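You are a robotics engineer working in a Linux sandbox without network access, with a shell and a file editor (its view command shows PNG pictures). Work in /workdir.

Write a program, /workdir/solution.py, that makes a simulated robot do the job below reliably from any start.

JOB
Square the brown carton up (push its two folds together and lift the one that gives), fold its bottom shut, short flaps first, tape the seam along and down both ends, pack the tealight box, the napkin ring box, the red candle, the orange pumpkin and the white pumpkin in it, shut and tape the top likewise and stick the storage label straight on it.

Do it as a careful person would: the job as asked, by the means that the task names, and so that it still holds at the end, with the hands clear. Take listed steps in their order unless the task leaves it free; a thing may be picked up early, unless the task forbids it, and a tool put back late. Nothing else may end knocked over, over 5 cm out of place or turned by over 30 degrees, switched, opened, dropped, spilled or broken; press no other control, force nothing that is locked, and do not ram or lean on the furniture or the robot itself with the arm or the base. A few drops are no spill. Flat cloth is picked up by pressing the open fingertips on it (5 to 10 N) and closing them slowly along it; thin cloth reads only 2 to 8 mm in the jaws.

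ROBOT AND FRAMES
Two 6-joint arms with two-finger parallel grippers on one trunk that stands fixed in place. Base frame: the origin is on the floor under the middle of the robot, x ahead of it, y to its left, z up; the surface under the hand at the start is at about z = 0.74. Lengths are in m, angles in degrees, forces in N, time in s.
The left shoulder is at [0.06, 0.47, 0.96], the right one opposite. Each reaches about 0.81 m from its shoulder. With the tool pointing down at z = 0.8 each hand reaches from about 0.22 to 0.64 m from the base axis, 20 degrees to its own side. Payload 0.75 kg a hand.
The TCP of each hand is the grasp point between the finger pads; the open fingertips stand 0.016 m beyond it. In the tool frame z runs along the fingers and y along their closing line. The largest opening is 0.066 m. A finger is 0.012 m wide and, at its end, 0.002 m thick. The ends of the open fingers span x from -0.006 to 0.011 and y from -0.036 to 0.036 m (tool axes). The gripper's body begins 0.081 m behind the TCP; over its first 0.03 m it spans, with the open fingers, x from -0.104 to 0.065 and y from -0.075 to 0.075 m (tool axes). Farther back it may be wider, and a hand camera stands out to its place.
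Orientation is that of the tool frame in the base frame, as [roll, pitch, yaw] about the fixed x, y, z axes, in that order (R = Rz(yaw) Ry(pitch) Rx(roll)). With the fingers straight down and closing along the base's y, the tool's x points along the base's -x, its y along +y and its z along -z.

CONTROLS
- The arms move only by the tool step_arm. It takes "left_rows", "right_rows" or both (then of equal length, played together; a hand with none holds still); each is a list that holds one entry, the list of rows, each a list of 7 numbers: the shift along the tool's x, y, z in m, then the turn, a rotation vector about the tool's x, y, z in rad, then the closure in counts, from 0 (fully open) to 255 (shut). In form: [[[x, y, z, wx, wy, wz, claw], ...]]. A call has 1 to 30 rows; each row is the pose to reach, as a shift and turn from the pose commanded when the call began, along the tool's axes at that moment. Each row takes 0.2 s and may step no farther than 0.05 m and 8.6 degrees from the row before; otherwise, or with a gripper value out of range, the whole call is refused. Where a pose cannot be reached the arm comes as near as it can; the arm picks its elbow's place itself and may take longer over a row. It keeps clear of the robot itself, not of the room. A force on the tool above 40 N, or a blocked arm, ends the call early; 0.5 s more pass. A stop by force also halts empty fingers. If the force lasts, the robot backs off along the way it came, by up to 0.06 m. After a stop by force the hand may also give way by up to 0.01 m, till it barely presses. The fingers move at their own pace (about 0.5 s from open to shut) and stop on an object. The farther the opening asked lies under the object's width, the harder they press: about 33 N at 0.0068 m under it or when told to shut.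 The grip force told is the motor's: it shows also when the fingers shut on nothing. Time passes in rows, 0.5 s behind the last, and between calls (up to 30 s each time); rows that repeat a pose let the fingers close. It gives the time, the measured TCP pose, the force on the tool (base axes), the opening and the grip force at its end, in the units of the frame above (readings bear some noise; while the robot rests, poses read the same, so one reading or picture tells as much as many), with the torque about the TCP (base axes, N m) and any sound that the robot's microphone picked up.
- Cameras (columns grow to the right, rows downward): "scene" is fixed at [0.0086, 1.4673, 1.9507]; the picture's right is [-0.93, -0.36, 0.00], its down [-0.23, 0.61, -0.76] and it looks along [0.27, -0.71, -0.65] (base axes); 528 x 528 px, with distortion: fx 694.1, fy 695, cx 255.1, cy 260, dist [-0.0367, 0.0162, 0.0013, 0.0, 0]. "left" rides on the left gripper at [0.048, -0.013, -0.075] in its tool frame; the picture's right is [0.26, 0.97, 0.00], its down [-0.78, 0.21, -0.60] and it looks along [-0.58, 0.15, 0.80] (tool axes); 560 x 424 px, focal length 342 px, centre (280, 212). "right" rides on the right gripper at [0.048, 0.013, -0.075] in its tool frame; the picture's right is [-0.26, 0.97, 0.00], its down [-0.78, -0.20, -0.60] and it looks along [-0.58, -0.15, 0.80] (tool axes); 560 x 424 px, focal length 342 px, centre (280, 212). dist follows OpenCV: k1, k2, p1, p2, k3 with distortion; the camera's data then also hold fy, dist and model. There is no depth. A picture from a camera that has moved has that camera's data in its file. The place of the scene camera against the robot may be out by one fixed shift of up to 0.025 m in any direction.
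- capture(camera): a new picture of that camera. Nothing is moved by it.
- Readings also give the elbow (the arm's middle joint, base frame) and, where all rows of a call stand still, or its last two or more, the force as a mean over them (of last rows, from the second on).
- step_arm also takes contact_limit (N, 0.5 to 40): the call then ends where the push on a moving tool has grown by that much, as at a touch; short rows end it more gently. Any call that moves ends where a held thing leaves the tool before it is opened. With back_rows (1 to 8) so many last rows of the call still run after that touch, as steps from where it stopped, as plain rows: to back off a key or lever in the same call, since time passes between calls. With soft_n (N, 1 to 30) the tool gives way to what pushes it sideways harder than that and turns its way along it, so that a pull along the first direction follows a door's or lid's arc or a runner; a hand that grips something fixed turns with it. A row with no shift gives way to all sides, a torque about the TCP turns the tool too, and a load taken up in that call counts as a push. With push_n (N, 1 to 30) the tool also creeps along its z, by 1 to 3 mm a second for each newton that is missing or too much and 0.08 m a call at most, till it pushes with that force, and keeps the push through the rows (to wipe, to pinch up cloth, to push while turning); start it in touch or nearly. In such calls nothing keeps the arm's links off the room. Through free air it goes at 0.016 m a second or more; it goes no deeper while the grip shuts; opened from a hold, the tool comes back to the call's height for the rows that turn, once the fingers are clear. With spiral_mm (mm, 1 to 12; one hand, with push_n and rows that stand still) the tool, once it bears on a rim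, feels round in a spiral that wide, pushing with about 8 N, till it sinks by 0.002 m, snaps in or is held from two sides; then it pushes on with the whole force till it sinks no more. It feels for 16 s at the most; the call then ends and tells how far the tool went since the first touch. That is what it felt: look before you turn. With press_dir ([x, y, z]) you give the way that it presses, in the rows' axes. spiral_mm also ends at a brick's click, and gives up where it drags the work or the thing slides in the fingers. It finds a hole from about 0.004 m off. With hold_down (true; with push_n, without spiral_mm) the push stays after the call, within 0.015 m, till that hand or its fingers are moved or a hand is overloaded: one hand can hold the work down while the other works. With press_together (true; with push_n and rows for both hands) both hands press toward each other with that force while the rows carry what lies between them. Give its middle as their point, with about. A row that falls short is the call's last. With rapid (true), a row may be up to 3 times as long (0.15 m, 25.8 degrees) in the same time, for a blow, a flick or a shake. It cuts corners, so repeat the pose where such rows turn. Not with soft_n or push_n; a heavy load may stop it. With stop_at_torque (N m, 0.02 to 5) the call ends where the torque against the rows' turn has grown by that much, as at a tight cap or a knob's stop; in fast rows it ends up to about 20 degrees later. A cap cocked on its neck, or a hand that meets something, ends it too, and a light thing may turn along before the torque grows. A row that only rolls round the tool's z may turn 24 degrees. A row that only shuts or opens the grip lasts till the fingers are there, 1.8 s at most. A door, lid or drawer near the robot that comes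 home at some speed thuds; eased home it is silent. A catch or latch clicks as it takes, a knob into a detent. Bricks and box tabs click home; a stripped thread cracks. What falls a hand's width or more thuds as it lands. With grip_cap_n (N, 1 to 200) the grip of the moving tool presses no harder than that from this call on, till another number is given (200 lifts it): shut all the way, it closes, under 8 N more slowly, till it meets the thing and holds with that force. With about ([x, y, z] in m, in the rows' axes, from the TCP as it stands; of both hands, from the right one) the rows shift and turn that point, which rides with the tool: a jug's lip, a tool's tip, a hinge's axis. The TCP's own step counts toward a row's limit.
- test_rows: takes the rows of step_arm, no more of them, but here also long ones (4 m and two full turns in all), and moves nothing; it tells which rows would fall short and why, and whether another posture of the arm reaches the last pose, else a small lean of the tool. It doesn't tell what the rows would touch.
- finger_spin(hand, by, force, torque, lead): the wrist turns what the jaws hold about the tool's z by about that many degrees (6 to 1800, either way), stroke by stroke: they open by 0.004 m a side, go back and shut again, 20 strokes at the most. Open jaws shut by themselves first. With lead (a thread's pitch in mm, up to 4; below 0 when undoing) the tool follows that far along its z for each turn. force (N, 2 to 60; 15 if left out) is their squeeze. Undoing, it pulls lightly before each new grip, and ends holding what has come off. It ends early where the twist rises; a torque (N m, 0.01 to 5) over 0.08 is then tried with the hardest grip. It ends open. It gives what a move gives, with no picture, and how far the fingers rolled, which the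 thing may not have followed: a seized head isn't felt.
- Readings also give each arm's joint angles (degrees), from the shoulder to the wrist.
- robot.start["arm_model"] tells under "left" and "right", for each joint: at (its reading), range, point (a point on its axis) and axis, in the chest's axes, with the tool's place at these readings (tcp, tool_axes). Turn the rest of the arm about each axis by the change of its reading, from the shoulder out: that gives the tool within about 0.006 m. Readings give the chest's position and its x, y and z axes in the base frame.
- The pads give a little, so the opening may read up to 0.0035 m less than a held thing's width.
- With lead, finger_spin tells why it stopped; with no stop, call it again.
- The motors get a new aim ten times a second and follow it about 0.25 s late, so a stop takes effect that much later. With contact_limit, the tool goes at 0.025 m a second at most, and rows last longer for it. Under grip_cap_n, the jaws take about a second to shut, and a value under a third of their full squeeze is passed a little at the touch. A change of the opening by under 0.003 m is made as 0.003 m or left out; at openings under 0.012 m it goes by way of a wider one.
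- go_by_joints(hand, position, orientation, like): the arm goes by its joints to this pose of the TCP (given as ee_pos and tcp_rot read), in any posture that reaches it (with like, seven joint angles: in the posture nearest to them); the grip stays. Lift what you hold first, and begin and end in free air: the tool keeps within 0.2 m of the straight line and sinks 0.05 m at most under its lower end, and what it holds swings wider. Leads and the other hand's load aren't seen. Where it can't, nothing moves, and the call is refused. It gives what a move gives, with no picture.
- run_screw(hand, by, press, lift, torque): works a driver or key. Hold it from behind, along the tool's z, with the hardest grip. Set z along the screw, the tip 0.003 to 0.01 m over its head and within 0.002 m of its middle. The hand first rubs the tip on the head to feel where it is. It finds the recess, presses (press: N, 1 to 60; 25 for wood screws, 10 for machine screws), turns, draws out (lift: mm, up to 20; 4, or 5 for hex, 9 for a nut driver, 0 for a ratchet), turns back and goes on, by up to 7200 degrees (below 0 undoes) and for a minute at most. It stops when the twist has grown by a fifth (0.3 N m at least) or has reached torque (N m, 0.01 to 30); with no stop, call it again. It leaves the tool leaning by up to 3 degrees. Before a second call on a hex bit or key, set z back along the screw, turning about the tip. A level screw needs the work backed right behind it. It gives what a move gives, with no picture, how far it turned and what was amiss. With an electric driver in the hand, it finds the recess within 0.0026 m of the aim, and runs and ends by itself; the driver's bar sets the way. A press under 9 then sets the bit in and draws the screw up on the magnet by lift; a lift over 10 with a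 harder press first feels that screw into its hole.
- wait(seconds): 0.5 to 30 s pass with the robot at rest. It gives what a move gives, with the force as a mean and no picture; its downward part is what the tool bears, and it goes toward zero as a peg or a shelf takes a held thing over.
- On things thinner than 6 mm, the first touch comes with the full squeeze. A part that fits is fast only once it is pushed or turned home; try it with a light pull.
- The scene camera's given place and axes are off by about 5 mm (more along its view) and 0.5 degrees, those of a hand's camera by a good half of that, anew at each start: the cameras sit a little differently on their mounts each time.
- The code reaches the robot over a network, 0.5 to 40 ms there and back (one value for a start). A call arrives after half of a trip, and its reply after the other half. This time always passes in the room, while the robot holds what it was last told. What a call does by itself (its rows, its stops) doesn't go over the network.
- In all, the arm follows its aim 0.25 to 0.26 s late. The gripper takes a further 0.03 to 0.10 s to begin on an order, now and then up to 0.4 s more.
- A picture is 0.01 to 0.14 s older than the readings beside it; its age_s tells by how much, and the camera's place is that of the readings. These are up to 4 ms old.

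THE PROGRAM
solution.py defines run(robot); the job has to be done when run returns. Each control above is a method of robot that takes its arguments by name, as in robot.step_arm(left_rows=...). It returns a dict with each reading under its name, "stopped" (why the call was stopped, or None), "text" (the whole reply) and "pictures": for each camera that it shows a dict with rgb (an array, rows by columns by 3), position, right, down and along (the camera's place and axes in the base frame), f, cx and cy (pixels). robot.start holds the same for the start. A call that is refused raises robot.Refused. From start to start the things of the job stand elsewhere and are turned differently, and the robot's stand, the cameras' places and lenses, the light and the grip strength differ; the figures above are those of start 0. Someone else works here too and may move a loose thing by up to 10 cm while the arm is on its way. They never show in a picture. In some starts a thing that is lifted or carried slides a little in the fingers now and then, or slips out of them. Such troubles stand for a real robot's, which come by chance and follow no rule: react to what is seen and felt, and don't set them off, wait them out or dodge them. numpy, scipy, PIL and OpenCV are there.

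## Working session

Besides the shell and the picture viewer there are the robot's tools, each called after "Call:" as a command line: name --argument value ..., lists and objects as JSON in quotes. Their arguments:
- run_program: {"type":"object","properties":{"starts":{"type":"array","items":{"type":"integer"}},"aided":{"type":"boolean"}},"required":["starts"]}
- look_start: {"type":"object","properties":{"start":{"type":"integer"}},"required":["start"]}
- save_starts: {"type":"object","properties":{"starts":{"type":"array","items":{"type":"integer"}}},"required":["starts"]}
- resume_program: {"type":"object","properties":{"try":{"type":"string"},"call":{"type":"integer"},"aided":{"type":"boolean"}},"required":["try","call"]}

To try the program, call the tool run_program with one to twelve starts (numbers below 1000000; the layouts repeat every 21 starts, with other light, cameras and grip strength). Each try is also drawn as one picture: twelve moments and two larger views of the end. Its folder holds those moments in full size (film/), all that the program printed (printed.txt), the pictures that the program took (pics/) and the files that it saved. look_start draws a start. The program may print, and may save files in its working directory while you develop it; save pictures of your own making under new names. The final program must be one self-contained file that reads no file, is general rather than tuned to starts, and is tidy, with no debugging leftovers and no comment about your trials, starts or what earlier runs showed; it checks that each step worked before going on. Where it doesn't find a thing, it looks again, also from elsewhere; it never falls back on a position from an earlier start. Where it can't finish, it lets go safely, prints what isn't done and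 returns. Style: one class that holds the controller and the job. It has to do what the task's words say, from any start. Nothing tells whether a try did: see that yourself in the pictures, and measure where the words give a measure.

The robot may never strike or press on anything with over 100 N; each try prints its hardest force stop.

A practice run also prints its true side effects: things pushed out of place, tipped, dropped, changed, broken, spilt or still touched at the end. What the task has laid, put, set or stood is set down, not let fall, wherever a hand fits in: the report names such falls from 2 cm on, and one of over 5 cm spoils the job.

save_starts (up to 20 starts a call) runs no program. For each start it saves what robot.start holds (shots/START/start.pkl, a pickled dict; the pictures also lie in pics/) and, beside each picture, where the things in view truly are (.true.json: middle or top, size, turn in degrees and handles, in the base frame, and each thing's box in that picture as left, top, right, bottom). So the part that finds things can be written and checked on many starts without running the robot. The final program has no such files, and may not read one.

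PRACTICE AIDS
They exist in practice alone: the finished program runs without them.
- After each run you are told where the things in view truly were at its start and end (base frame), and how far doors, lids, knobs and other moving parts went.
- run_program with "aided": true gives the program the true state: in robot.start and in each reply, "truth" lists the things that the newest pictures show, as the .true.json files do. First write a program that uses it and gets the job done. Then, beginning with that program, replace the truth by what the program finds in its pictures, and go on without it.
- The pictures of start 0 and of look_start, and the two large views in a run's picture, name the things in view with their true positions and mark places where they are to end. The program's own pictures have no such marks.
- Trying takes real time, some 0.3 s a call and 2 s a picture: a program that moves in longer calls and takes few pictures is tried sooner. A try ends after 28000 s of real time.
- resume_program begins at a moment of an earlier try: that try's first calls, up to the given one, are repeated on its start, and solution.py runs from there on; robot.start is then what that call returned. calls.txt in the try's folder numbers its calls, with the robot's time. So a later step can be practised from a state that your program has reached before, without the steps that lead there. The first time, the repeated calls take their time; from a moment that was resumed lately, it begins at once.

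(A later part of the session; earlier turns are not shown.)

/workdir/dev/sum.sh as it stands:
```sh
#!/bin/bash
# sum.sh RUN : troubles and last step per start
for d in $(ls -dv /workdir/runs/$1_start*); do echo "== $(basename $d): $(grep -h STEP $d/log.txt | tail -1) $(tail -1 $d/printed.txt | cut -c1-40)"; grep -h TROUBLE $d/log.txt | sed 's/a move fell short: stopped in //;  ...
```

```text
truly, at the start (base frame, m): brown carton middle [0.424, 0.069, 0.742], turned -87.0 degrees; tealight box middle [0.639, 0.381, 0.758], turned 123.0 degrees; brown carton inside top [0.374, 0.066, 0.828], turned -87.0 degrees; napkin ring box middle [0.513, 0.346, 0.76], turned 27.0 degrees; red candle middle [0.371, 0.531, 0.761], turned 119.0 degrees; orange pumpkin middle [0.372, 0.278, 0.762], turned 177.0 degrees; white pumpkin middle [0.349, 0.398, 0.762], turned -99.0 degrees; storage label middle [0.674, -0.357, 0.815], turned -110.0 degrees; brown carton front bottom flap middle [0.325, 0.063, 0.742], turned to 0.0 degrees (shut 90.0, open 0.0); brown carton left bottom flap middle [0.327, 0.099, 0.749], turned to 0.0 degrees (shut 90.0, open 0.0); brown carton left wall middle [0.422, 0.104, 0.749], turned to 2.0 degrees (shut 90.0, open 0.0); brown carton back bottom flap middle [0.334, -0.106, 0.752], turned to 0.0 degrees (shut 90.0, open 0.0); brown carton back wall middle [0.433, -0.101, 0.752], turned to 178.0 degrees (shut 90.0, open 0.0); brown carton front top flap middle [0.523, 0.074, 0.742], turned to 0.0 degrees (shut 90.0, open 0.0); brown carton left top flap middle [0.517, 0.109, 0.749], turned to 0.0 degrees (shut 90.0, open 0.0); brown carton back top flap middle [0.532, -0.096, 0.752], turned to 0.0 degrees (shut 90.0, open 0.0)
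truly, at the end (base frame, m): brown carton middle [0.444, 0.028, 0.797], turned -53.0 degrees; storage label middle [0.409, 0.002, 0.855], turned 37.0 degrees; red tape gun middle [0.426, -0.319, 0.769], turned 6.0 degrees; brown carton right top flap middle [0.422, -0.088, 0.849], turned to 90.0 degrees (shut 90.0, open 0.0); brown carton right wall middle [0.449, -0.122, 0.797], turned to 89.2 degrees (shut 90.0, open 0.0); brown carton back top flap middle [0.341, -0.052, 0.853], turned to 90.2 degrees (shut 90.0, open 0.0); brown carton back wall middle [0.307, -0.078, 0.797], turned to 90.8 degrees (shut 90.0, open 0.0); brown carton left top flap middle [0.329, 0.038, 0.849], turned to 90.0 degrees (shut 90.0, open 0.0); brown carton left wall middle [0.302, 0.073, 0.797], turned to 89.2 degrees (shut 90.0, open 0.0)
truly, parts that move: brown carton front bottom flap turns from 90 (shut) to 0 (open) degrees: 0 at the start, 0 to 90.3 on the way, 90 at the end; brown carton left bottom flap turns from 90 (shut) to 0 (open) degrees: 0 at the start, 0 to 132.1 on the way, 89.8 at the end; brown carton left wall turns from 90 (shut) to 0 (open) degrees: 2 at the start, 2 to 135 on the way, 89.2 at the end; brown carton back bottom flap turns from 90 (shut) to 0 (open) degrees: 0 at the start, -0.1 to 90.3 on the way, 90 at the end; brown carton back wall turns from 90 (shut) to 0 (open) degrees: 178 at the start, 45 to 178 on the way, 90.8 at the end; brown carton front top flap turns from 90 (shut) to 0 (open) degrees: 0 at the start, 0 to 90.3 on the way, 90.3 at the end; brown carton left top flap turns from 90 (shut) to 0 (open) degrees: 0 at the start, -2.7 to 130.1 on the way, 90 at the end; brown carton back top flap turns from 90 (shut) to 0 (open) degrees: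 0 at the start, -2.6 to 90.3 on the way, 90.2 at the end
The carton is packed, taped and labelled.

start 20: the program ran to its end; ended at 1316 s after 790 calls; force stops 0; side effects: none; picture: runs/095_start20/film.png
truly, at the start (base frame, m): brown carton middle [0.45, 0.135, 0.742], turned -90.0 degrees; tealight box middle [0.621, 0.337, 0.758], turned -147.0 degrees; brown carton inside top [0.4, 0.135, 0.828], turned -90.0 degrees; napkin ring box middle [0.518, 0.45, 0.76], turned 21.0 degrees; red candle middle [0.526, 0.321, 0.761], turned 33.0 degrees; orange pumpkin middle [0.339, 0.296, 0.762], turned 121.0 degrees; white pumpkin middle [0.316, 0.523, 0.762], turned -29.0 degrees; storage label middle [0.675, -0.29, 0.815], turned -90.0 degrees; brown carton back bottom flap middle [0.351, -0.035, 0.752], turned to 0.0 degrees (shut 90.0, open 0.0); brown carton right bottom flap middle [0.355, -0.07, 0.745], turned to -0.0 degrees (shut 90.0, open 0.0); brown carton back wall middle [0.45, -0.035, 0.752], turned to 178.0 degrees (shut 90.0, open 0.0); brown carton right wall middle [0.45, -0.07, 0.745], turned to 2.0 degrees (shut 90.0, open 0.0); brown carton front bottom flap middle [0.351, 0.135, 0.742], turned to 0.0 degrees (shut 90.0, open 0.0); brown carton left bottom flap middle [0.355, 0.17, 0.749], turned to 0.0 degrees (shut 90.0, open 0.0); brown carton back top flap middle [0.549, -0.035, 0.752], turned to 0.0 degrees (shut 90.0, open 0.0); brown carton left wall middle [0.45, 0.17, 0.749], turned to 2.0 degrees (shut 90.0, open 0.0)
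truly, at the end (base frame, m): brown carton middle [0.445, 0.028, 0.797], turned -51.0 degrees; storage label middle [0.413, 0.0, 0.855], turned 39.0 degrees; red tape gun middle [0.426, -0.309, 0.769], turned 11.0 degrees; brown carton right top flap middle [0.428, -0.089, 0.849], turned to 90.0 degrees (shut 90.0, open 0.0); brown carton right wall middle [0.455, -0.122, 0.797], turned to 89.4 degrees (shut 90.0, open 0.0); brown carton back top flap middle [0.345, -0.056, 0.853], turned to 90.2 degrees (shut 90.0, open 0.0); brown carton back wall middle [0.311, -0.083, 0.797], turned to 90.6 degrees (shut 90.0, open 0.0); brown carton left top flap middle [0.329, 0.033, 0.849], turned to 90.0 degrees (shut 90.0, open 0.0); brown carton left wall middle [0.301, 0.066, 0.797], turned to 89.4 degrees (shut 90.0, open 0.0)
truly, parts that move: brown carton back bottom flap turns from 90 (shut) to 0 (open) degrees: 0 at the start, -0.2 to 90.3 on the way, 90 at the end; brown carton right bottom flap turns from 90 (shut) to 0 (open) degrees: -0 at the start, -0 to 129 on the way, 89.7 at the end; brown carton back wall turns from 90 (shut) to 0 (open) degrees: 178 at the start, 46 to 178 on the way, 90.6 at the end; brown carton right wall turns from 90 (shut) to 0 (open) degrees: 2 at the start, 2 to 134 on the way, 89.4 at the end; brown carton front bottom flap turns from 90 (shut) to 0 (open) degrees: 0 at the start, 0 to 90.3 on the way, 90 at the end; brown carton left bottom flap turns from 90 (shut) to 0 (open) degrees: 0 at the start, 0 to 127.4 on the way, 89.7 at the end; brown carton back top flap turns from 90 (shut) to 0 (open) degrees: 0 at the start, -2.4 to 90.3 on the way, 90.2 at the end; brown carton left wall turns from 90 (shut) to 0 (open) degrees: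 2 at the start, 2 to 134 on the way, 89.4 at the end
The carton is packed, taped and labelled.
```

```bash
cd /workdir/dev; W=170 ./sum.sh 095
```

```text
== 095_start7: [782 1298s] STEP rest The carton is packed, taped and labelled
== 095_start9: [772 1322s] STEP rest The carton is packed, taped and labelled
[711 1220s] 1 lay_label the fingers miss the label @ lay_label:2197 fetch_label:2154 grasp:1238
== 095_start10: [860 1406s] STEP let_go Not done: lay the label on; press the la
[518 831s] 1 fold_short_flaps2 the left hand has no reach for its fold @ fold_short_flaps:1607 begin:830 plan:102 plan:824
[755 1240s] 2 lay_label the label stays on its feeder @ lay_label:2197 fetch_label:2161
[791 1295s] 3 lay_label the label stays on its feeder @ lay_label:2197 fetch_label:2161
[825 1350s] 4 lay_label the label stays on its feeder @ lay_label:2197 fetch_label:2161
[858 1404s] 5 lay_label the label stays on its feeder @ lay_label:2197 fetch_label:2161
== 095_start11: [863 1446s] STEP rest The carton is packed, taped and labelled
[535 878s] 1 pack_white the carton is not where it was @ pack:2122 check_carton:1297
[546 907s] 2 pack_white the carton is not where it was @ pack:2122 check_carton:1297
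== 095_start12: [777 1312s] STEP rest The carton is packed, taped and labelled
[712 1207s] 1 lay_label the label stays on its feeder @ lay_label:2197 fetch_label:2161
== 095_start13: [835 1377s] STEP rest The carton is packed, taped and labelled
[378 619s] 1 pack_tealight the carton is not where it was @ pack:2122 check_carton:1297
[418 687s] 2 pack_napkin the carton is not where it was @ pack:2122 check_carton:1297
[432 714s] 3 pack_napkin the carton is not where it was @ pack:2122 check_carton:1297
== 095_start14: [0 0s] STEP take_stock 
== 095_start15: [939 1596s] STEP rest The carton is packed, taped and labelled
[179 284s] 1 fold_long_flaps the long flaps do not stay folded @ fold_long_flaps:1679
[221 375s] 2 fold_long_flaps the long flaps do not stay folded @ fold_long_flaps:1679
[548 949s] 3 pack_red row 4 (left hand): the held thing left the tool @ pack:2119 move:605 play:556
== 095_start17: [993 1596s] STEP rest The carton is packed, taped and labelled
[747 1205s] 1 seal2 the tape does not cover the seam and both ends @ seal:2254 check_tape:1916
[897 1454s] 2 lay_label the right hand has no room for its peel @ lay_label:2197 fetch_label:2150 come_to:1219 <lambda>:2150 begin:830 plan:102 plan:824
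[922 1493s] 3 lay_label the fingers miss the label @ lay_label:2197 fetch_label:2154 grasp:1238
== 095_start18: [790 1399s] STEP let_go Not done: tape the top and put the gun b
[95 134s] 1 square_up the carton does not stay square @ square_up:1443
[113 196s] 2 stand_up the carton is not where it was @ stand_up:1533 carry_carton:1513 check_carton:1297
[133 238s] 3 stand_up the carton is not where it was @ stand_up:1533 carry_carton:1513 check_carton:1297
[155 284s] 4 stand_up the carton is not between the hands @ stand_up:1533 carry_carton:1520
[212 385s] 5 fold_short_flaps the short flaps do not stay down @ fold_short_flaps:1619
== 095_start19: [936 1526s] STEP rest The carton is packed, taped and labelled
[92 128s] 1 square_up the carton's fold slips from the fingers @ square_up:1426 bend:1399
[427 687s] 2 pack_tealight a move fell short: out of reach @ pack:2114 rest:836 travel:782 swing:616 play:556
[480 776s] 3 pack_napkin the carton is not where it was @ pack:2122 check_carton:1297
[588 955s] 4 pack_white the carton is not where it was @ pack:2122 check_carton:1297
[835 1374s] 5 lay_label the right hand has no room for its peel @ lay_label:2197 fetch_label:2150 come_to:1219 <lambda>:2150 begin:830 plan:102 plan:824
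== 095_start20: [787 1311s] STEP rest The carton is packed, taped and labelled
[409 678s] 1 pack_napkin the carton is not where it was @ pack:2122 check_carton:1297
```

```bash
cd /workdir; wc -l src/*.py; cat src/70_label.py; cat src/90_job.py
```

```text
   240 src/00_head.py
   446 src/10_ctrl.py
   171 src/15_plan.py
   121 src/20_calib.py
   197 src/30_see.py
    85 src/35_things.py
   419 src/40_carton.py
   317 src/50_tape.py
   139 src/60_pack.py
    95 src/70_label.py
    97 src/90_job.py
  2327 total

    # ---------------------------------------------------------------- the label

    def fetch_label(self):
        """Pinch the label's free end and draw it off its feeder."""
        arm = self.arms["right"]

        def peel(yaw, pitch):
            rotation = turn(Y, pitch) @ turn(Z, yaw) @ aim(X, Z)
            return [self.things[LABEL] @ at_tip([x, 0, z], rotation)
                    for x, z in ((-0.1, 0.03), (-0.07, 0), (-0.043, -0.004), (-0.055, 0.015), (-0.1, 0.13))]

        arm.claw, arm.point = closure(0.022), TIP * Z
        options = list(itertools.product((0, 15, -15, 30, -30), (35, 40, 45, 50)))
        plan = self.come_to("right", LABEL, lambda: self.begin("right", peel, options, self.room(LABEL), 0.022))
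        place = self.things[LABEL]
        for tool in plan.path[1:3]:
            self.move(0.04, exact=True, right=tool)
        self.grasp("right", LABEL, 200)
        arm.grip = inverse(at_tip([-0.043, 0, 0], turn(Y, -DROOP) @ turn(Z, plan.option[0]) @ aim(X, Z)))
        self.move(0.04, right=plan.path[3:])
        frame, quality = self.fit_thing(LABEL, [self.look("right")], place, (0.002, 0.002, 0.001, 0, 0, 0.02))
        self.report_label("left behind", quality)
        if quality > 0.45:
            arm.holds, self.things[LABEL] = None, frame
            raise Unfinished("the label stays on its feeder")

    def label_place(self, aside):
        """Frame of the label on the top, along the seam and so far beside it."""
        return self.carton.frame @ pose([-aside, 0, TOP], turn(Z, 90))

    def ready_to_dab(self, aside):
        """Bring the left hand beside the label's place; gives a function that presses so far along from the label's middle."""
        def bear(x, lean):
            return [self.label_place(aside) @ at_tip([x, 0, z], turn(Y, lean) @ aim(-Z, -Y)) for z in (0.035, 0.014, 0.004)]

        def sweep(lean):
            return [bear(x, lean)[0] for x in (0.09, -0.047)]

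        def dab(x):
            self.move(0.06, pushes={"left": 0 * Z}, left=[self.shifted("left", 0.01 * Z), bear(x, lean)[1]])
            self.move(0.03, pushes={"left": -8 * Z}, left=[bear(x, lean)[2]] * 3)

        self.arms["left"].claw, self.arms["left"].point = closure(0.045), TIP * Z
        lean, = self.begin("left", sweep, [(35,), (43,), (51,)]).option
        self.check_carton("left")
        return dab

    def lay_label(self):
        """Lay the label on the top and hold it down while the fingers leave it."""
        def lay(aside):
            return [self.label_place(aside) @ at_tip([x, 0, z], turn(Y, pitch + DROOP), -0.043 * X) @ inverse(arm.grip) for x, z, pitch in (
                (-0.028, 0.11, 20), (-0.028, 0.07, 20), (-0.031, 0.05, 25), (-0.036, 0.025, 38), (-0.038, 0.012, 47),
                (-0.08, 0.012, 47), (-0.12, 0.07, 47))]

        if self.label_aside is not None:
            return
        arm = self.arms["right"]
        self.see_carton(("left", "left"), skew=0, flaps=0)
        if not arm.holds:
            self.arrange("folding")
            self.fetch_label()
        aside, = self.begin("right", lay, [(-0.044,), (0.044,)], self.room("carton")).option
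        frame = self.tool("right") @ arm.grip
        views = [self.view_of("left", frame[:3, 3], 0, 55, 0.25)]
        frame, quality = self.fit_thing(LABEL, views, frame, (0.003, 0.006, 0, 0, 0, 0.12))
        self.report_label("in hand", quality, frame, views)
        if quality > 0.3:
            arm.grip = inverse(self.tool("right")) @ frame
        path, dab = lay(aside), self.ready_to_dab(aside)
        self.move(0.05, exact=True, right=path[:2])
        self.move(0.03, 20, right=path[2:5])
        self.report_label("laid")
        dab(0.017)
        self.release("right", 0.017)
        self.things[LABEL], self.label_aside = self.label_place(aside), aside
        self.move(0.03, right=path[5:])
        self.report_label("left")
        self.move(0.06, pushes={"left": 0 * Z}, left=self.shifted("left", 0.03 * Z))

    def smooth_label(self):
        """Press the label on all over, and see that it lies straight."""
        self.rest("right")
        if self.troubles:
            self.see_carton(("left", "left"), skew=0, flaps=0)
        dab, wanted = self.ready_to_dab(self.label_aside), self.label_place(self.label_aside)
        for x in (0.047, 0.03, 0, -0.03, -0.047):
            dab(x)
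        self.move(0.06, pushes={"left": 0 * Z}, left=self.shifted("left", 0.03 * Z))
        self.arms["left"].claw = OPEN
        views = [self.view_of("left", wanted[:3, 3], 0, 70, 0.25)]
        frame, quality = self.fit_thing(LABEL, views, wanted, (0.008, 0.008, 0.001, 0, 0, 0.1))
        self.report_label("stuck", quality, frame, views)
        if quality < 0.3 or gap(frame, wanted)[1] > 8:
            raise Unfinished("the label is not straight on the top")

    # ---------------------------------------------------------------- the job

    def take_stock(self, views=None):
        """Calibrate the arms and find everything on the table."""
        views = views or self.survey()
        self.balance_colours(views)
        self.table_edge = self.find_table_edge(views)
        carton, quality = self.fit_carton(views, lying_carton(self.spot_flat_carton(views), 2), 0.004, 1, 0, 0)
        self.report_carton(carton, quality, [])
        self.carton, self.things = carton, {}
        for name in [name for name in (GUN, LABEL, *ITEMS) if not self.recognise(name, views)]:
            self.locate("left" if name in ITEMS else "right", name)
        self.fixtures.append(block(self.things[LABEL], [-0.034, -0.061, -0.075], [0.086, 0.061, 0]))

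    def seal(self):
        """Tape the seam, put the gun back and check the tape."""
        if self.gun_out and not self.arms["right"].holds:
            self.tidy_gun()
        if not self.taped:
            self.tape_seam()
        if self.gun_out:
            self.return_gun()
        self.check_tape()

    def back_off(self, hand):
        """Draw a hand away from whatever it is close to."""
        arm = self.arms[hand]
        solids = self.room() + self.arm_solids(OTHER[hand])
        for _ in range(3):
            if self.margin(hand, arm.goal, solids, arm.width) > 0.02:
                return
            ways = [-self.goal(hand)[:3, 2], *[unit(way) for way in itertools.product((0, -1, 1), (0, -1, 1), (1, 0)) if any(way)]]
            chains = [self.follow(hand, arm.goal, [self.shifted(hand, far * way) for far in np.linspace(0.008, 0.048, 6)]) for way in ways]
            self.play({hand: max(filter(None, chains), default=[arm.goal],
                                 key=lambda chain: sum(self.margin(hand, q, solids, arm.width) for q in chain))})

    def recover(self):
        """After a trouble: stop pushing, note what has left the hands, and bring them to rest."""
        self.relax()
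        self.pause(3)
        for hand, arm in self.arms.items():
            if arm.holds and arm.width < HELD_WIDTH.get(arm.holds, ITEM_WIDTH)[0]:
                self.release(hand)
            elif not arm.holds and arm.claw == SHUT:
                self.claw(3, 200, **{hand: closure(0.03)})
        for hand in HANDS:
            self.back_off(hand)
        self.rest("left")
        self.draw_in_gun()
        self.rest("right")

    def attempt(self, step, *details):
        """Do a step, beginning it anew after a trouble; tell whether it got done."""
        for self.troubles in range(TRIES):
            try:
                if self.troubles:
                    self.recover()
                step(*details)
                return True
            except (Unfinished, self.robot.Refused) as trouble:
                self.complain(trouble)
        return False

    def complain(self, trouble):
        print(f"Trouble: {trouble}.")

    def let_go(self):
        """Set down what the hands still hold, and bring them to rest."""
        self.recover()
        if self.arms["right"].holds == GUN:
            self.return_gun()
        for hand, arm in self.arms.items():
            if arm.holds:
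                self.set_down(hand)
        self.rest(*HANDS)

    def work(self):
        def shut(end):
            return [(f"fold the {end}'s short flaps", self.fold_short_flaps), (f"fold the {end}'s long flaps", self.fold_long_flaps),
                    (f"tape the {end} and put the gun back", self.seal)]

        steps = [("find the things", self.take_stock), ("clear the way", self.clear_way), ("square the carton up", self.square_up),
                 ("stand it bottom up", self.stand_up), *shut("bottom"), ("lay it down", self.lay_down), ("set it upright", self.set_upright),
                 *[(f"pack the {name}", self.pack, name) for name in ITEMS], *shut("top"), ("lay the label on", self.lay_label),
                 ("press the label on", self.smooth_label), ("bring the hands clear", self.rest, *HANDS)]
        while steps and self.attempt(*steps[0][1:]):
            steps.pop(0)
        if steps:
            self.attempt(self.let_go)
            print("Not done: " + "; ".join(step[0] for step in steps) + ".")
        else:
            print("The carton is packed, taped and labelled.")


def run(robot):
    CartonPacker(robot).work()
```

```bash
cd /workdir; cat dev/h.py; cat dev/go.py; cat dev/sum.sh; cat dev/lg.sh; cat dev/off.py
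```

```text
import sys, os, pickle, time
sys.path.insert(0,'/workdir/dev')
from job import *
np.set_printoptions(precision=4,suppress=True,linewidth=200)
DRY=[]
class Proxy:
    def __init__(s,r): s.r=r; s.n=0; s.start=r.start; s.Refused=r.Refused; s.T={}; s.fresh=set(); s.up(r.start)
    def up(s,x):
        s.fresh=set()
        for t in x.get('truth',[]) or []:
            n=t['name'].replace('brown carton ',''); s.T[n]=t; s.fresh.add(n)
    def __getattr__(s,k):
        f=getattr(s.r,k)
        def g(**a):
            x=f(**a); s.n+=1; s.up(x)
            extra=[l for l in x['text'].split('\n') if not l.startswith(('time:','left_','right_','chest','taken','stops so far','stopped in','heard: rip')) and 'joints allow' not in l]
            if x.get('stopped') or extra: [print(f'[{s.n}] !! {k}',x.get('stopped'),extra,file=f,flush=True) for f in (open('log.txt','a'),)]
            return x
        return g
class Dev(CartonPacker):
    def __init__(self,robot,state=None):
        if state is None: super().__init__(Proxy(robot))
        else:
            d=pickle.load(open(state if state[0]=='/' else '/workdir/runs/'+state+'.pkl','rb')); n=d.pop('_n'); T=d.pop('_T')
            self.__dict__.update(d); self.robot=Proxy(robot); self.robot.n=n; self.robot.T={**T,**self.robot.T}; self.heard=''
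            fresh=CartonPacker(robot) if 'left_joint angles' in robot.start else None
            for h in HANDS:
                for k,v in fresh.arms[h].__dict__.items(): self.arms[h].__dict__.setdefault(k,v)
            for k,v in fresh.__dict__.items(): self.__dict__.setdefault(k,v)
            if 'time' in robot.start: print('resumed',n,self.reply['time'],robot.start['time'])
        os.makedirs('v',exist_ok=True)
    def say(self,*a): print(f'[{self.robot.n} {self.reply["time"]:.0f}s]',*[round(float(x),4) if isinstance(x,(float,np.floating)) else x for x in a],flush=True,file=open('log.txt','a'))
    def note(self,reply):
        super().note(reply)
        with open('log.pk','ab') as f: pickle.dump({h:(self.robot.n,reply['time'],a.sent,a.read,a.goal,a.push,np.array(reply[h+'_force']),np.array(reply[h+'_moment']),a.width) for h,a in self.arms.items()},f)
        return reply
    def mark(self,name):
        self.note(self.robot.wait(seconds=0.5))
        d={k:v for k,v in self.__dict__.items() if k!='robot'}; d['_n']=self.robot.n; d['_T']=self.robot.T
        pickle.dump(d,open(name+'.pkl','wb')); self.say('MARK',name)
    def look(self,hand,tag=''):
        v=super().look(hand); v.truth={k:self.robot.T[k] for k in self.robot.fresh}; v.tools={h:self.tool(h) for h in HANDS}; v.n=self.robot.n
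        pickle.dump(v,open(f'v/{self.robot.n:04d}_{hand}{tag}.pkl','wb')); cv2.imwrite(f'v/{self.robot.n:04d}_{hand}{tag}.jpg',v.rgb[...,::-1])
        return v
    def report_carton(self,c,q,views):
        T=self.robot.T; e=''
        if 'left wall' in T and 'right wall' in T:
            B=true_box(self,0); e='err %s y%.1f'%(((c.frame-B)[:3,3]*1e3).round(),(np.degrees(np.arctan2(-c.frame[0,1],c.frame[1,1])-np.arctan2(B[1,0],B[0,0]))+90)%180-90)
        self.say('carton q%.2f'%q,e,'skew %.1f'%c.skew,c.upper.round()); self.st('',''); pickle.dump((self.carton,c,[v.n for v in views]),open(f'v/{self.robot.n:04d}.fit','wb'))
        for v in views: cv2.imwrite(f'v/{v.n:04d}_fit.jpg',draw(v,carton_solids(c)))
    def report_thing(self,name,frame,match,q):
        t=self.robot.T.get({GUN:'red tape gun',LABEL:'storage label'}.get(name,name)); e=''
        if t: e=((frame[:3,3]-np.array(t['handles'][0] if name==GUN else t['centre']))*1e3).round(),'y%.0f'%((np.degrees(np.arctan2(frame[1,0],frame[0,0]))-t['yaw']+45)%90-45)
        self.say('see',name,'m%.2f q%.2f'%(match,q),*e)
    def report_gun(self,frame=None,q=0,views=(),tag=''):
        arm=self.arms['right']; G=self.tool('right')@arm.grip; g=self.robot.T.get('red tape gun'); B=self.carton.frame
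        if frame is not None:
            D=inverse(G)@frame; self.say('gun fit q%.2f'%q,(D[:3,3]*1e3).round(),np.degrees(rotvec(D[:3,:3])).round(1)); G=frame
            for v in views:
                im=np.ascontiguousarray(v.rgb[...,::-1]); im[~v.clear]//=2
                for _,p in SHAPES[GUN]+[(0,lathe([(.012,-.025),(.012,.025)],ROLLER[:2]))]: cv2.polylines(im,[cv2.convexHull(project(v,apply(G,p))[0].round().astype(np.int32))],True,(255,255,0))
                cv2.imwrite(f'v/{v.n:04d}_fit.jpg',im)
        e=''
        if g:
            hd=np.array(g['handles'][0]); d=G[:3,:3].T@(np.array(g['centre'])-hd); T=self.robot.T
            sw=np.cross(unit([.0934,.017,0]),unit(d)); ro=hd+G[:3,:3]@cv2.Rodrigues(sw)[0]@[.2345,-.035,0]
            e='true',(apply(inverse(true_box(self,0)),ro)*1e3).round().astype(int),'sw',np.degrees(sw[1:]).round().astype(int)
        self.say(tag,(apply(inverse(B)@G,ROLLER)*1e3).round().astype(int),*e,'w%.1f F%d q2 %.1f'%(arm.width*1e3,np.linalg.norm(arm.force),np.degrees(arm.asked-arm.read)[1]),self.heard.replace('heard: ',''))
    def report_dangle(self):
        g=self.robot.T.get('red tape gun'); arm=self.arms['right']; hd=np.array(g['handles'][0]); d=np.array(g['centre'])-hd
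        self.say('dangle','' if 'red tape gun' in self.robot.fresh else 'old',((hd-self.tip('right'))*1e3).round().astype(int),'slope %.0f hd %.0f foot %.3f'%(np.degrees(np.arcsin(-unit(d)[2])),np.degrees(np.arctan2(d[1],d[0])),g['foot_top_z'][0]),'e',((self.tool('right')-self.goal('right'))[:3,3]*1e3).round().astype(int),'w%.1f'%(arm.width*1e3),arm.force.round())
    def report_label(self,tag,q=0,frame=None,views=()):
        if not views: self.snap()
        t=self.robot.T.get('storage label'); arm=self.arms['right']; e=''
        if t:
            F=self.tool('right')@arm.grip if arm.holds and tag!='laid' else self.carton.frame@pose(.058*Z,turn(Z,90))
            e=(apply(inverse(F),t['centre'])*1e3).round(),'tilt',t['tilt'],'y%.0f'%((t['yaw']-np.degrees(np.arctan2(F[1,1],F[0,1]))+45)%90-45)
        if frame is not None: D=inverse(F)@frame if t else frame; e=(*e,'fit',(D[:3,3]*1e3).round(),np.degrees(rotvec(D[:3,:3])).round(1))
        for v in views:
            im=np.ascontiguousarray(v.rgb[...,::-1]); cv2.polylines(im,[cv2.convexHull(project(v,apply(frame,SHAPES[LABEL][0][1]))[0].round().astype(np.int32))],True,(255,0,0)); cv2.imwrite(f'v/{v.n:04d}_fit.jpg',im)
        self.say('label',tag,'q%.2f'%q,*e)
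    def attempt(self,step,*d):
        self.stepname=step.__name__+''.join('_'+x.split()[0] for x in d[:1] if x not in HANDS)
        while os.path.exists(self.stepname+'.pkl'): self.stepname+='2'
        self.say('STEP',self.stepname)
        if step.__name__=='let_go' and not getattr(self,'LETGO',0): return
        ok=super().attempt(step,*d)
        if ok: self.done=getattr(self,'done',0)+1; self.mark(self.stepname)
        return ok
    def complain(self,t):
        import traceback
        self.nt=getattr(self,'nt',0)+1; self.say('TROUBLE',self.nt,self.stepname,str(t)[:130],'@',' '.join(f'{f.name}:{f.lineno}' for f in traceback.extract_tb(t.__traceback__)[1:]))
        self.snap('_trouble'); self.mark(f'trouble{self.nt}')
    def go_on(self,most=99):
        """work() without the steps already done"""
        A,k=self.attempt,[0]; d0=getattr(self,'done',0)
        def att(*a):
            k[0]+=1
            return True if k[0]<=d0 or k[0]>d0+most else A(*a)
        type(self).attempt,old=(lambda s,*a:att(*a)),type(self).attempt
        self.work()
    def plan(self,hand,path_of,options=((),),*a,**k): return super().plan(hand,path_of,getattr(self,'FORCE',{}).get(path_of.__name__,options),*a,**k)
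    def snap(self,tag=''):
        p=self.robot.capture(camera='scene')['pictures']['scene']; cv2.imwrite(f'v/{self.robot.n:04d}_scene{tag}.jpg',p['rgb'][...,::-1])
    def st(self,tag='',hands='lr'):
        T=self.robot.T; F=self.robot.fresh
        a=' '.join(''.join(w[0] for w in n.split())+f'={T[n]["now"]:.1f}' for n in sorted(F) if 'now' in T[n] and abs(T[n]['now'])>0.6 and not('bottom' in n and abs(T[n]['now']-90)<.6) and n!='back wall' and not(n=='left wall' and 'right wall' in F))
        c=T['brown carton'] if 'brown carton' in F else None
        self.say(tag,a,'C(%d %d %d y%d t%d)'%(*np.round(np.array(c['centre'])*1e3),c['yaw'],c['tilt']) if c else '',*['|%s e%d,%d,%d F%.1f,%.1f,%.0f w%.1f'%(h[0],*np.round((self.tool(h)-self.goal(h))[:3,3]*1e3),*self.felt(h),self.arms[h].width*1e3) for h in HANDS if h[0] in hands])

def readlog(run):
    out=[]
    with open(f'/workdir/runs/{run}/log.pk','rb') as f:
        while True:
            try: out.append(pickle.load(f))
            except EOFError: return out
def true_box(J,off=(-0.001,0.005,0)):
    T=J.robot.T; l,r=np.array(T['left wall']['centre']),np.array(T['right wall']['centre']); d=l-r
    return pose((l+r)/2+off,turn(Z,np.degrees(np.arctan2(-d[0],d[1]))))

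def draw(v,solids):
    im=np.ascontiguousarray(v.rgb[...,::-1]); im[~v.clear]//=2
    P=np.vstack([apply(f,corners(-h,h)) for f,h in solids]); l,t=along_lines(P,np.vstack([BLOCK_EDGES+k for k in range(0,len(P),8)]),.006)
    S=P[l[:,0]]*(1-t)+P[l[:,1]]*t
    for c,r in project(v,S[~hidden(v.frame[:3,3],S,solids)])[0].round().astype(int):
        if 0<=c<560 and 0<=r<424: im[r,c]=(255,255,0)
    return im
"""go.py STATE step step ...  -> writes solution.py"""
import sys,build; build.write(); u=build.undefined(); any(u) and print("UNDEFINED",u[0],"unused",u[1])
st=sys.argv[1]; steps=sys.argv[2:]
open('/workdir/solution.py','w').write(f'''import sys; sys.path.insert(0,'/workdir/dev')
from h import *
def run(robot):
    J=Dev(robot{'' if st=='-' else ','+repr(st)})
    for s in {steps!r}:
        exec(s if '.' in s else 'J.'+s+('' if '(' in s else '()'))
        if '.' not in s: J.mark(s.split('(')[0]+('2' if os.path.exists(s.split('(')[0]+'.pkl') else ''))
''')
#!/bin/bash
# sum.sh RUN : troubles and last step per start
for d in $(ls -dv /workdir/runs/$1_start*); do echo "== $(basename $d): $(grep -h STEP $d/log.txt | tail -1) $(tail -1 $d/printed.txt | cut -c1-40)"; grep -h TROUBLE $d/log.txt | sed 's/a move fell short: stopped in //; s/; the commanded pose is now the measured one//; s/ (the readings.*@/ @/; s/TROUBLE //' | cut -c1-${W:-190} | head -${N:-5}; done
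#!/bin/bash
cut -c1-150 /workdir/runs/$1/log.txt | sed 's/  */ /g; s/\[ /[/g; s/ [0-9]*s\]/]/; s/ F[0-9]* q2 [-.0-9]*//; s/true/t/'
"""offline copy of a checkpoint, on the kinematic fake robot"""
import sys; sys.path.insert(0,'/workdir/dev')
from sim import *
def state(name,fit=None):
    J=Sim(layout(5)); R=J.robot; d=pickle.load(open('/workdir/runs/'+name+'.pkl','rb')); d.pop('_n'); J.T=d.pop('_T')
    for h in HANDS:
        for k,v in J.arms[h].__dict__.items(): d['arms'][h].__dict__.setdefault(k,v)
    J.__dict__.update(d); J.step='x'
    if fit: J.carton=pickle.load(open('/workdir/runs/'+fit+'.fit','rb'))[1]
    return J
```

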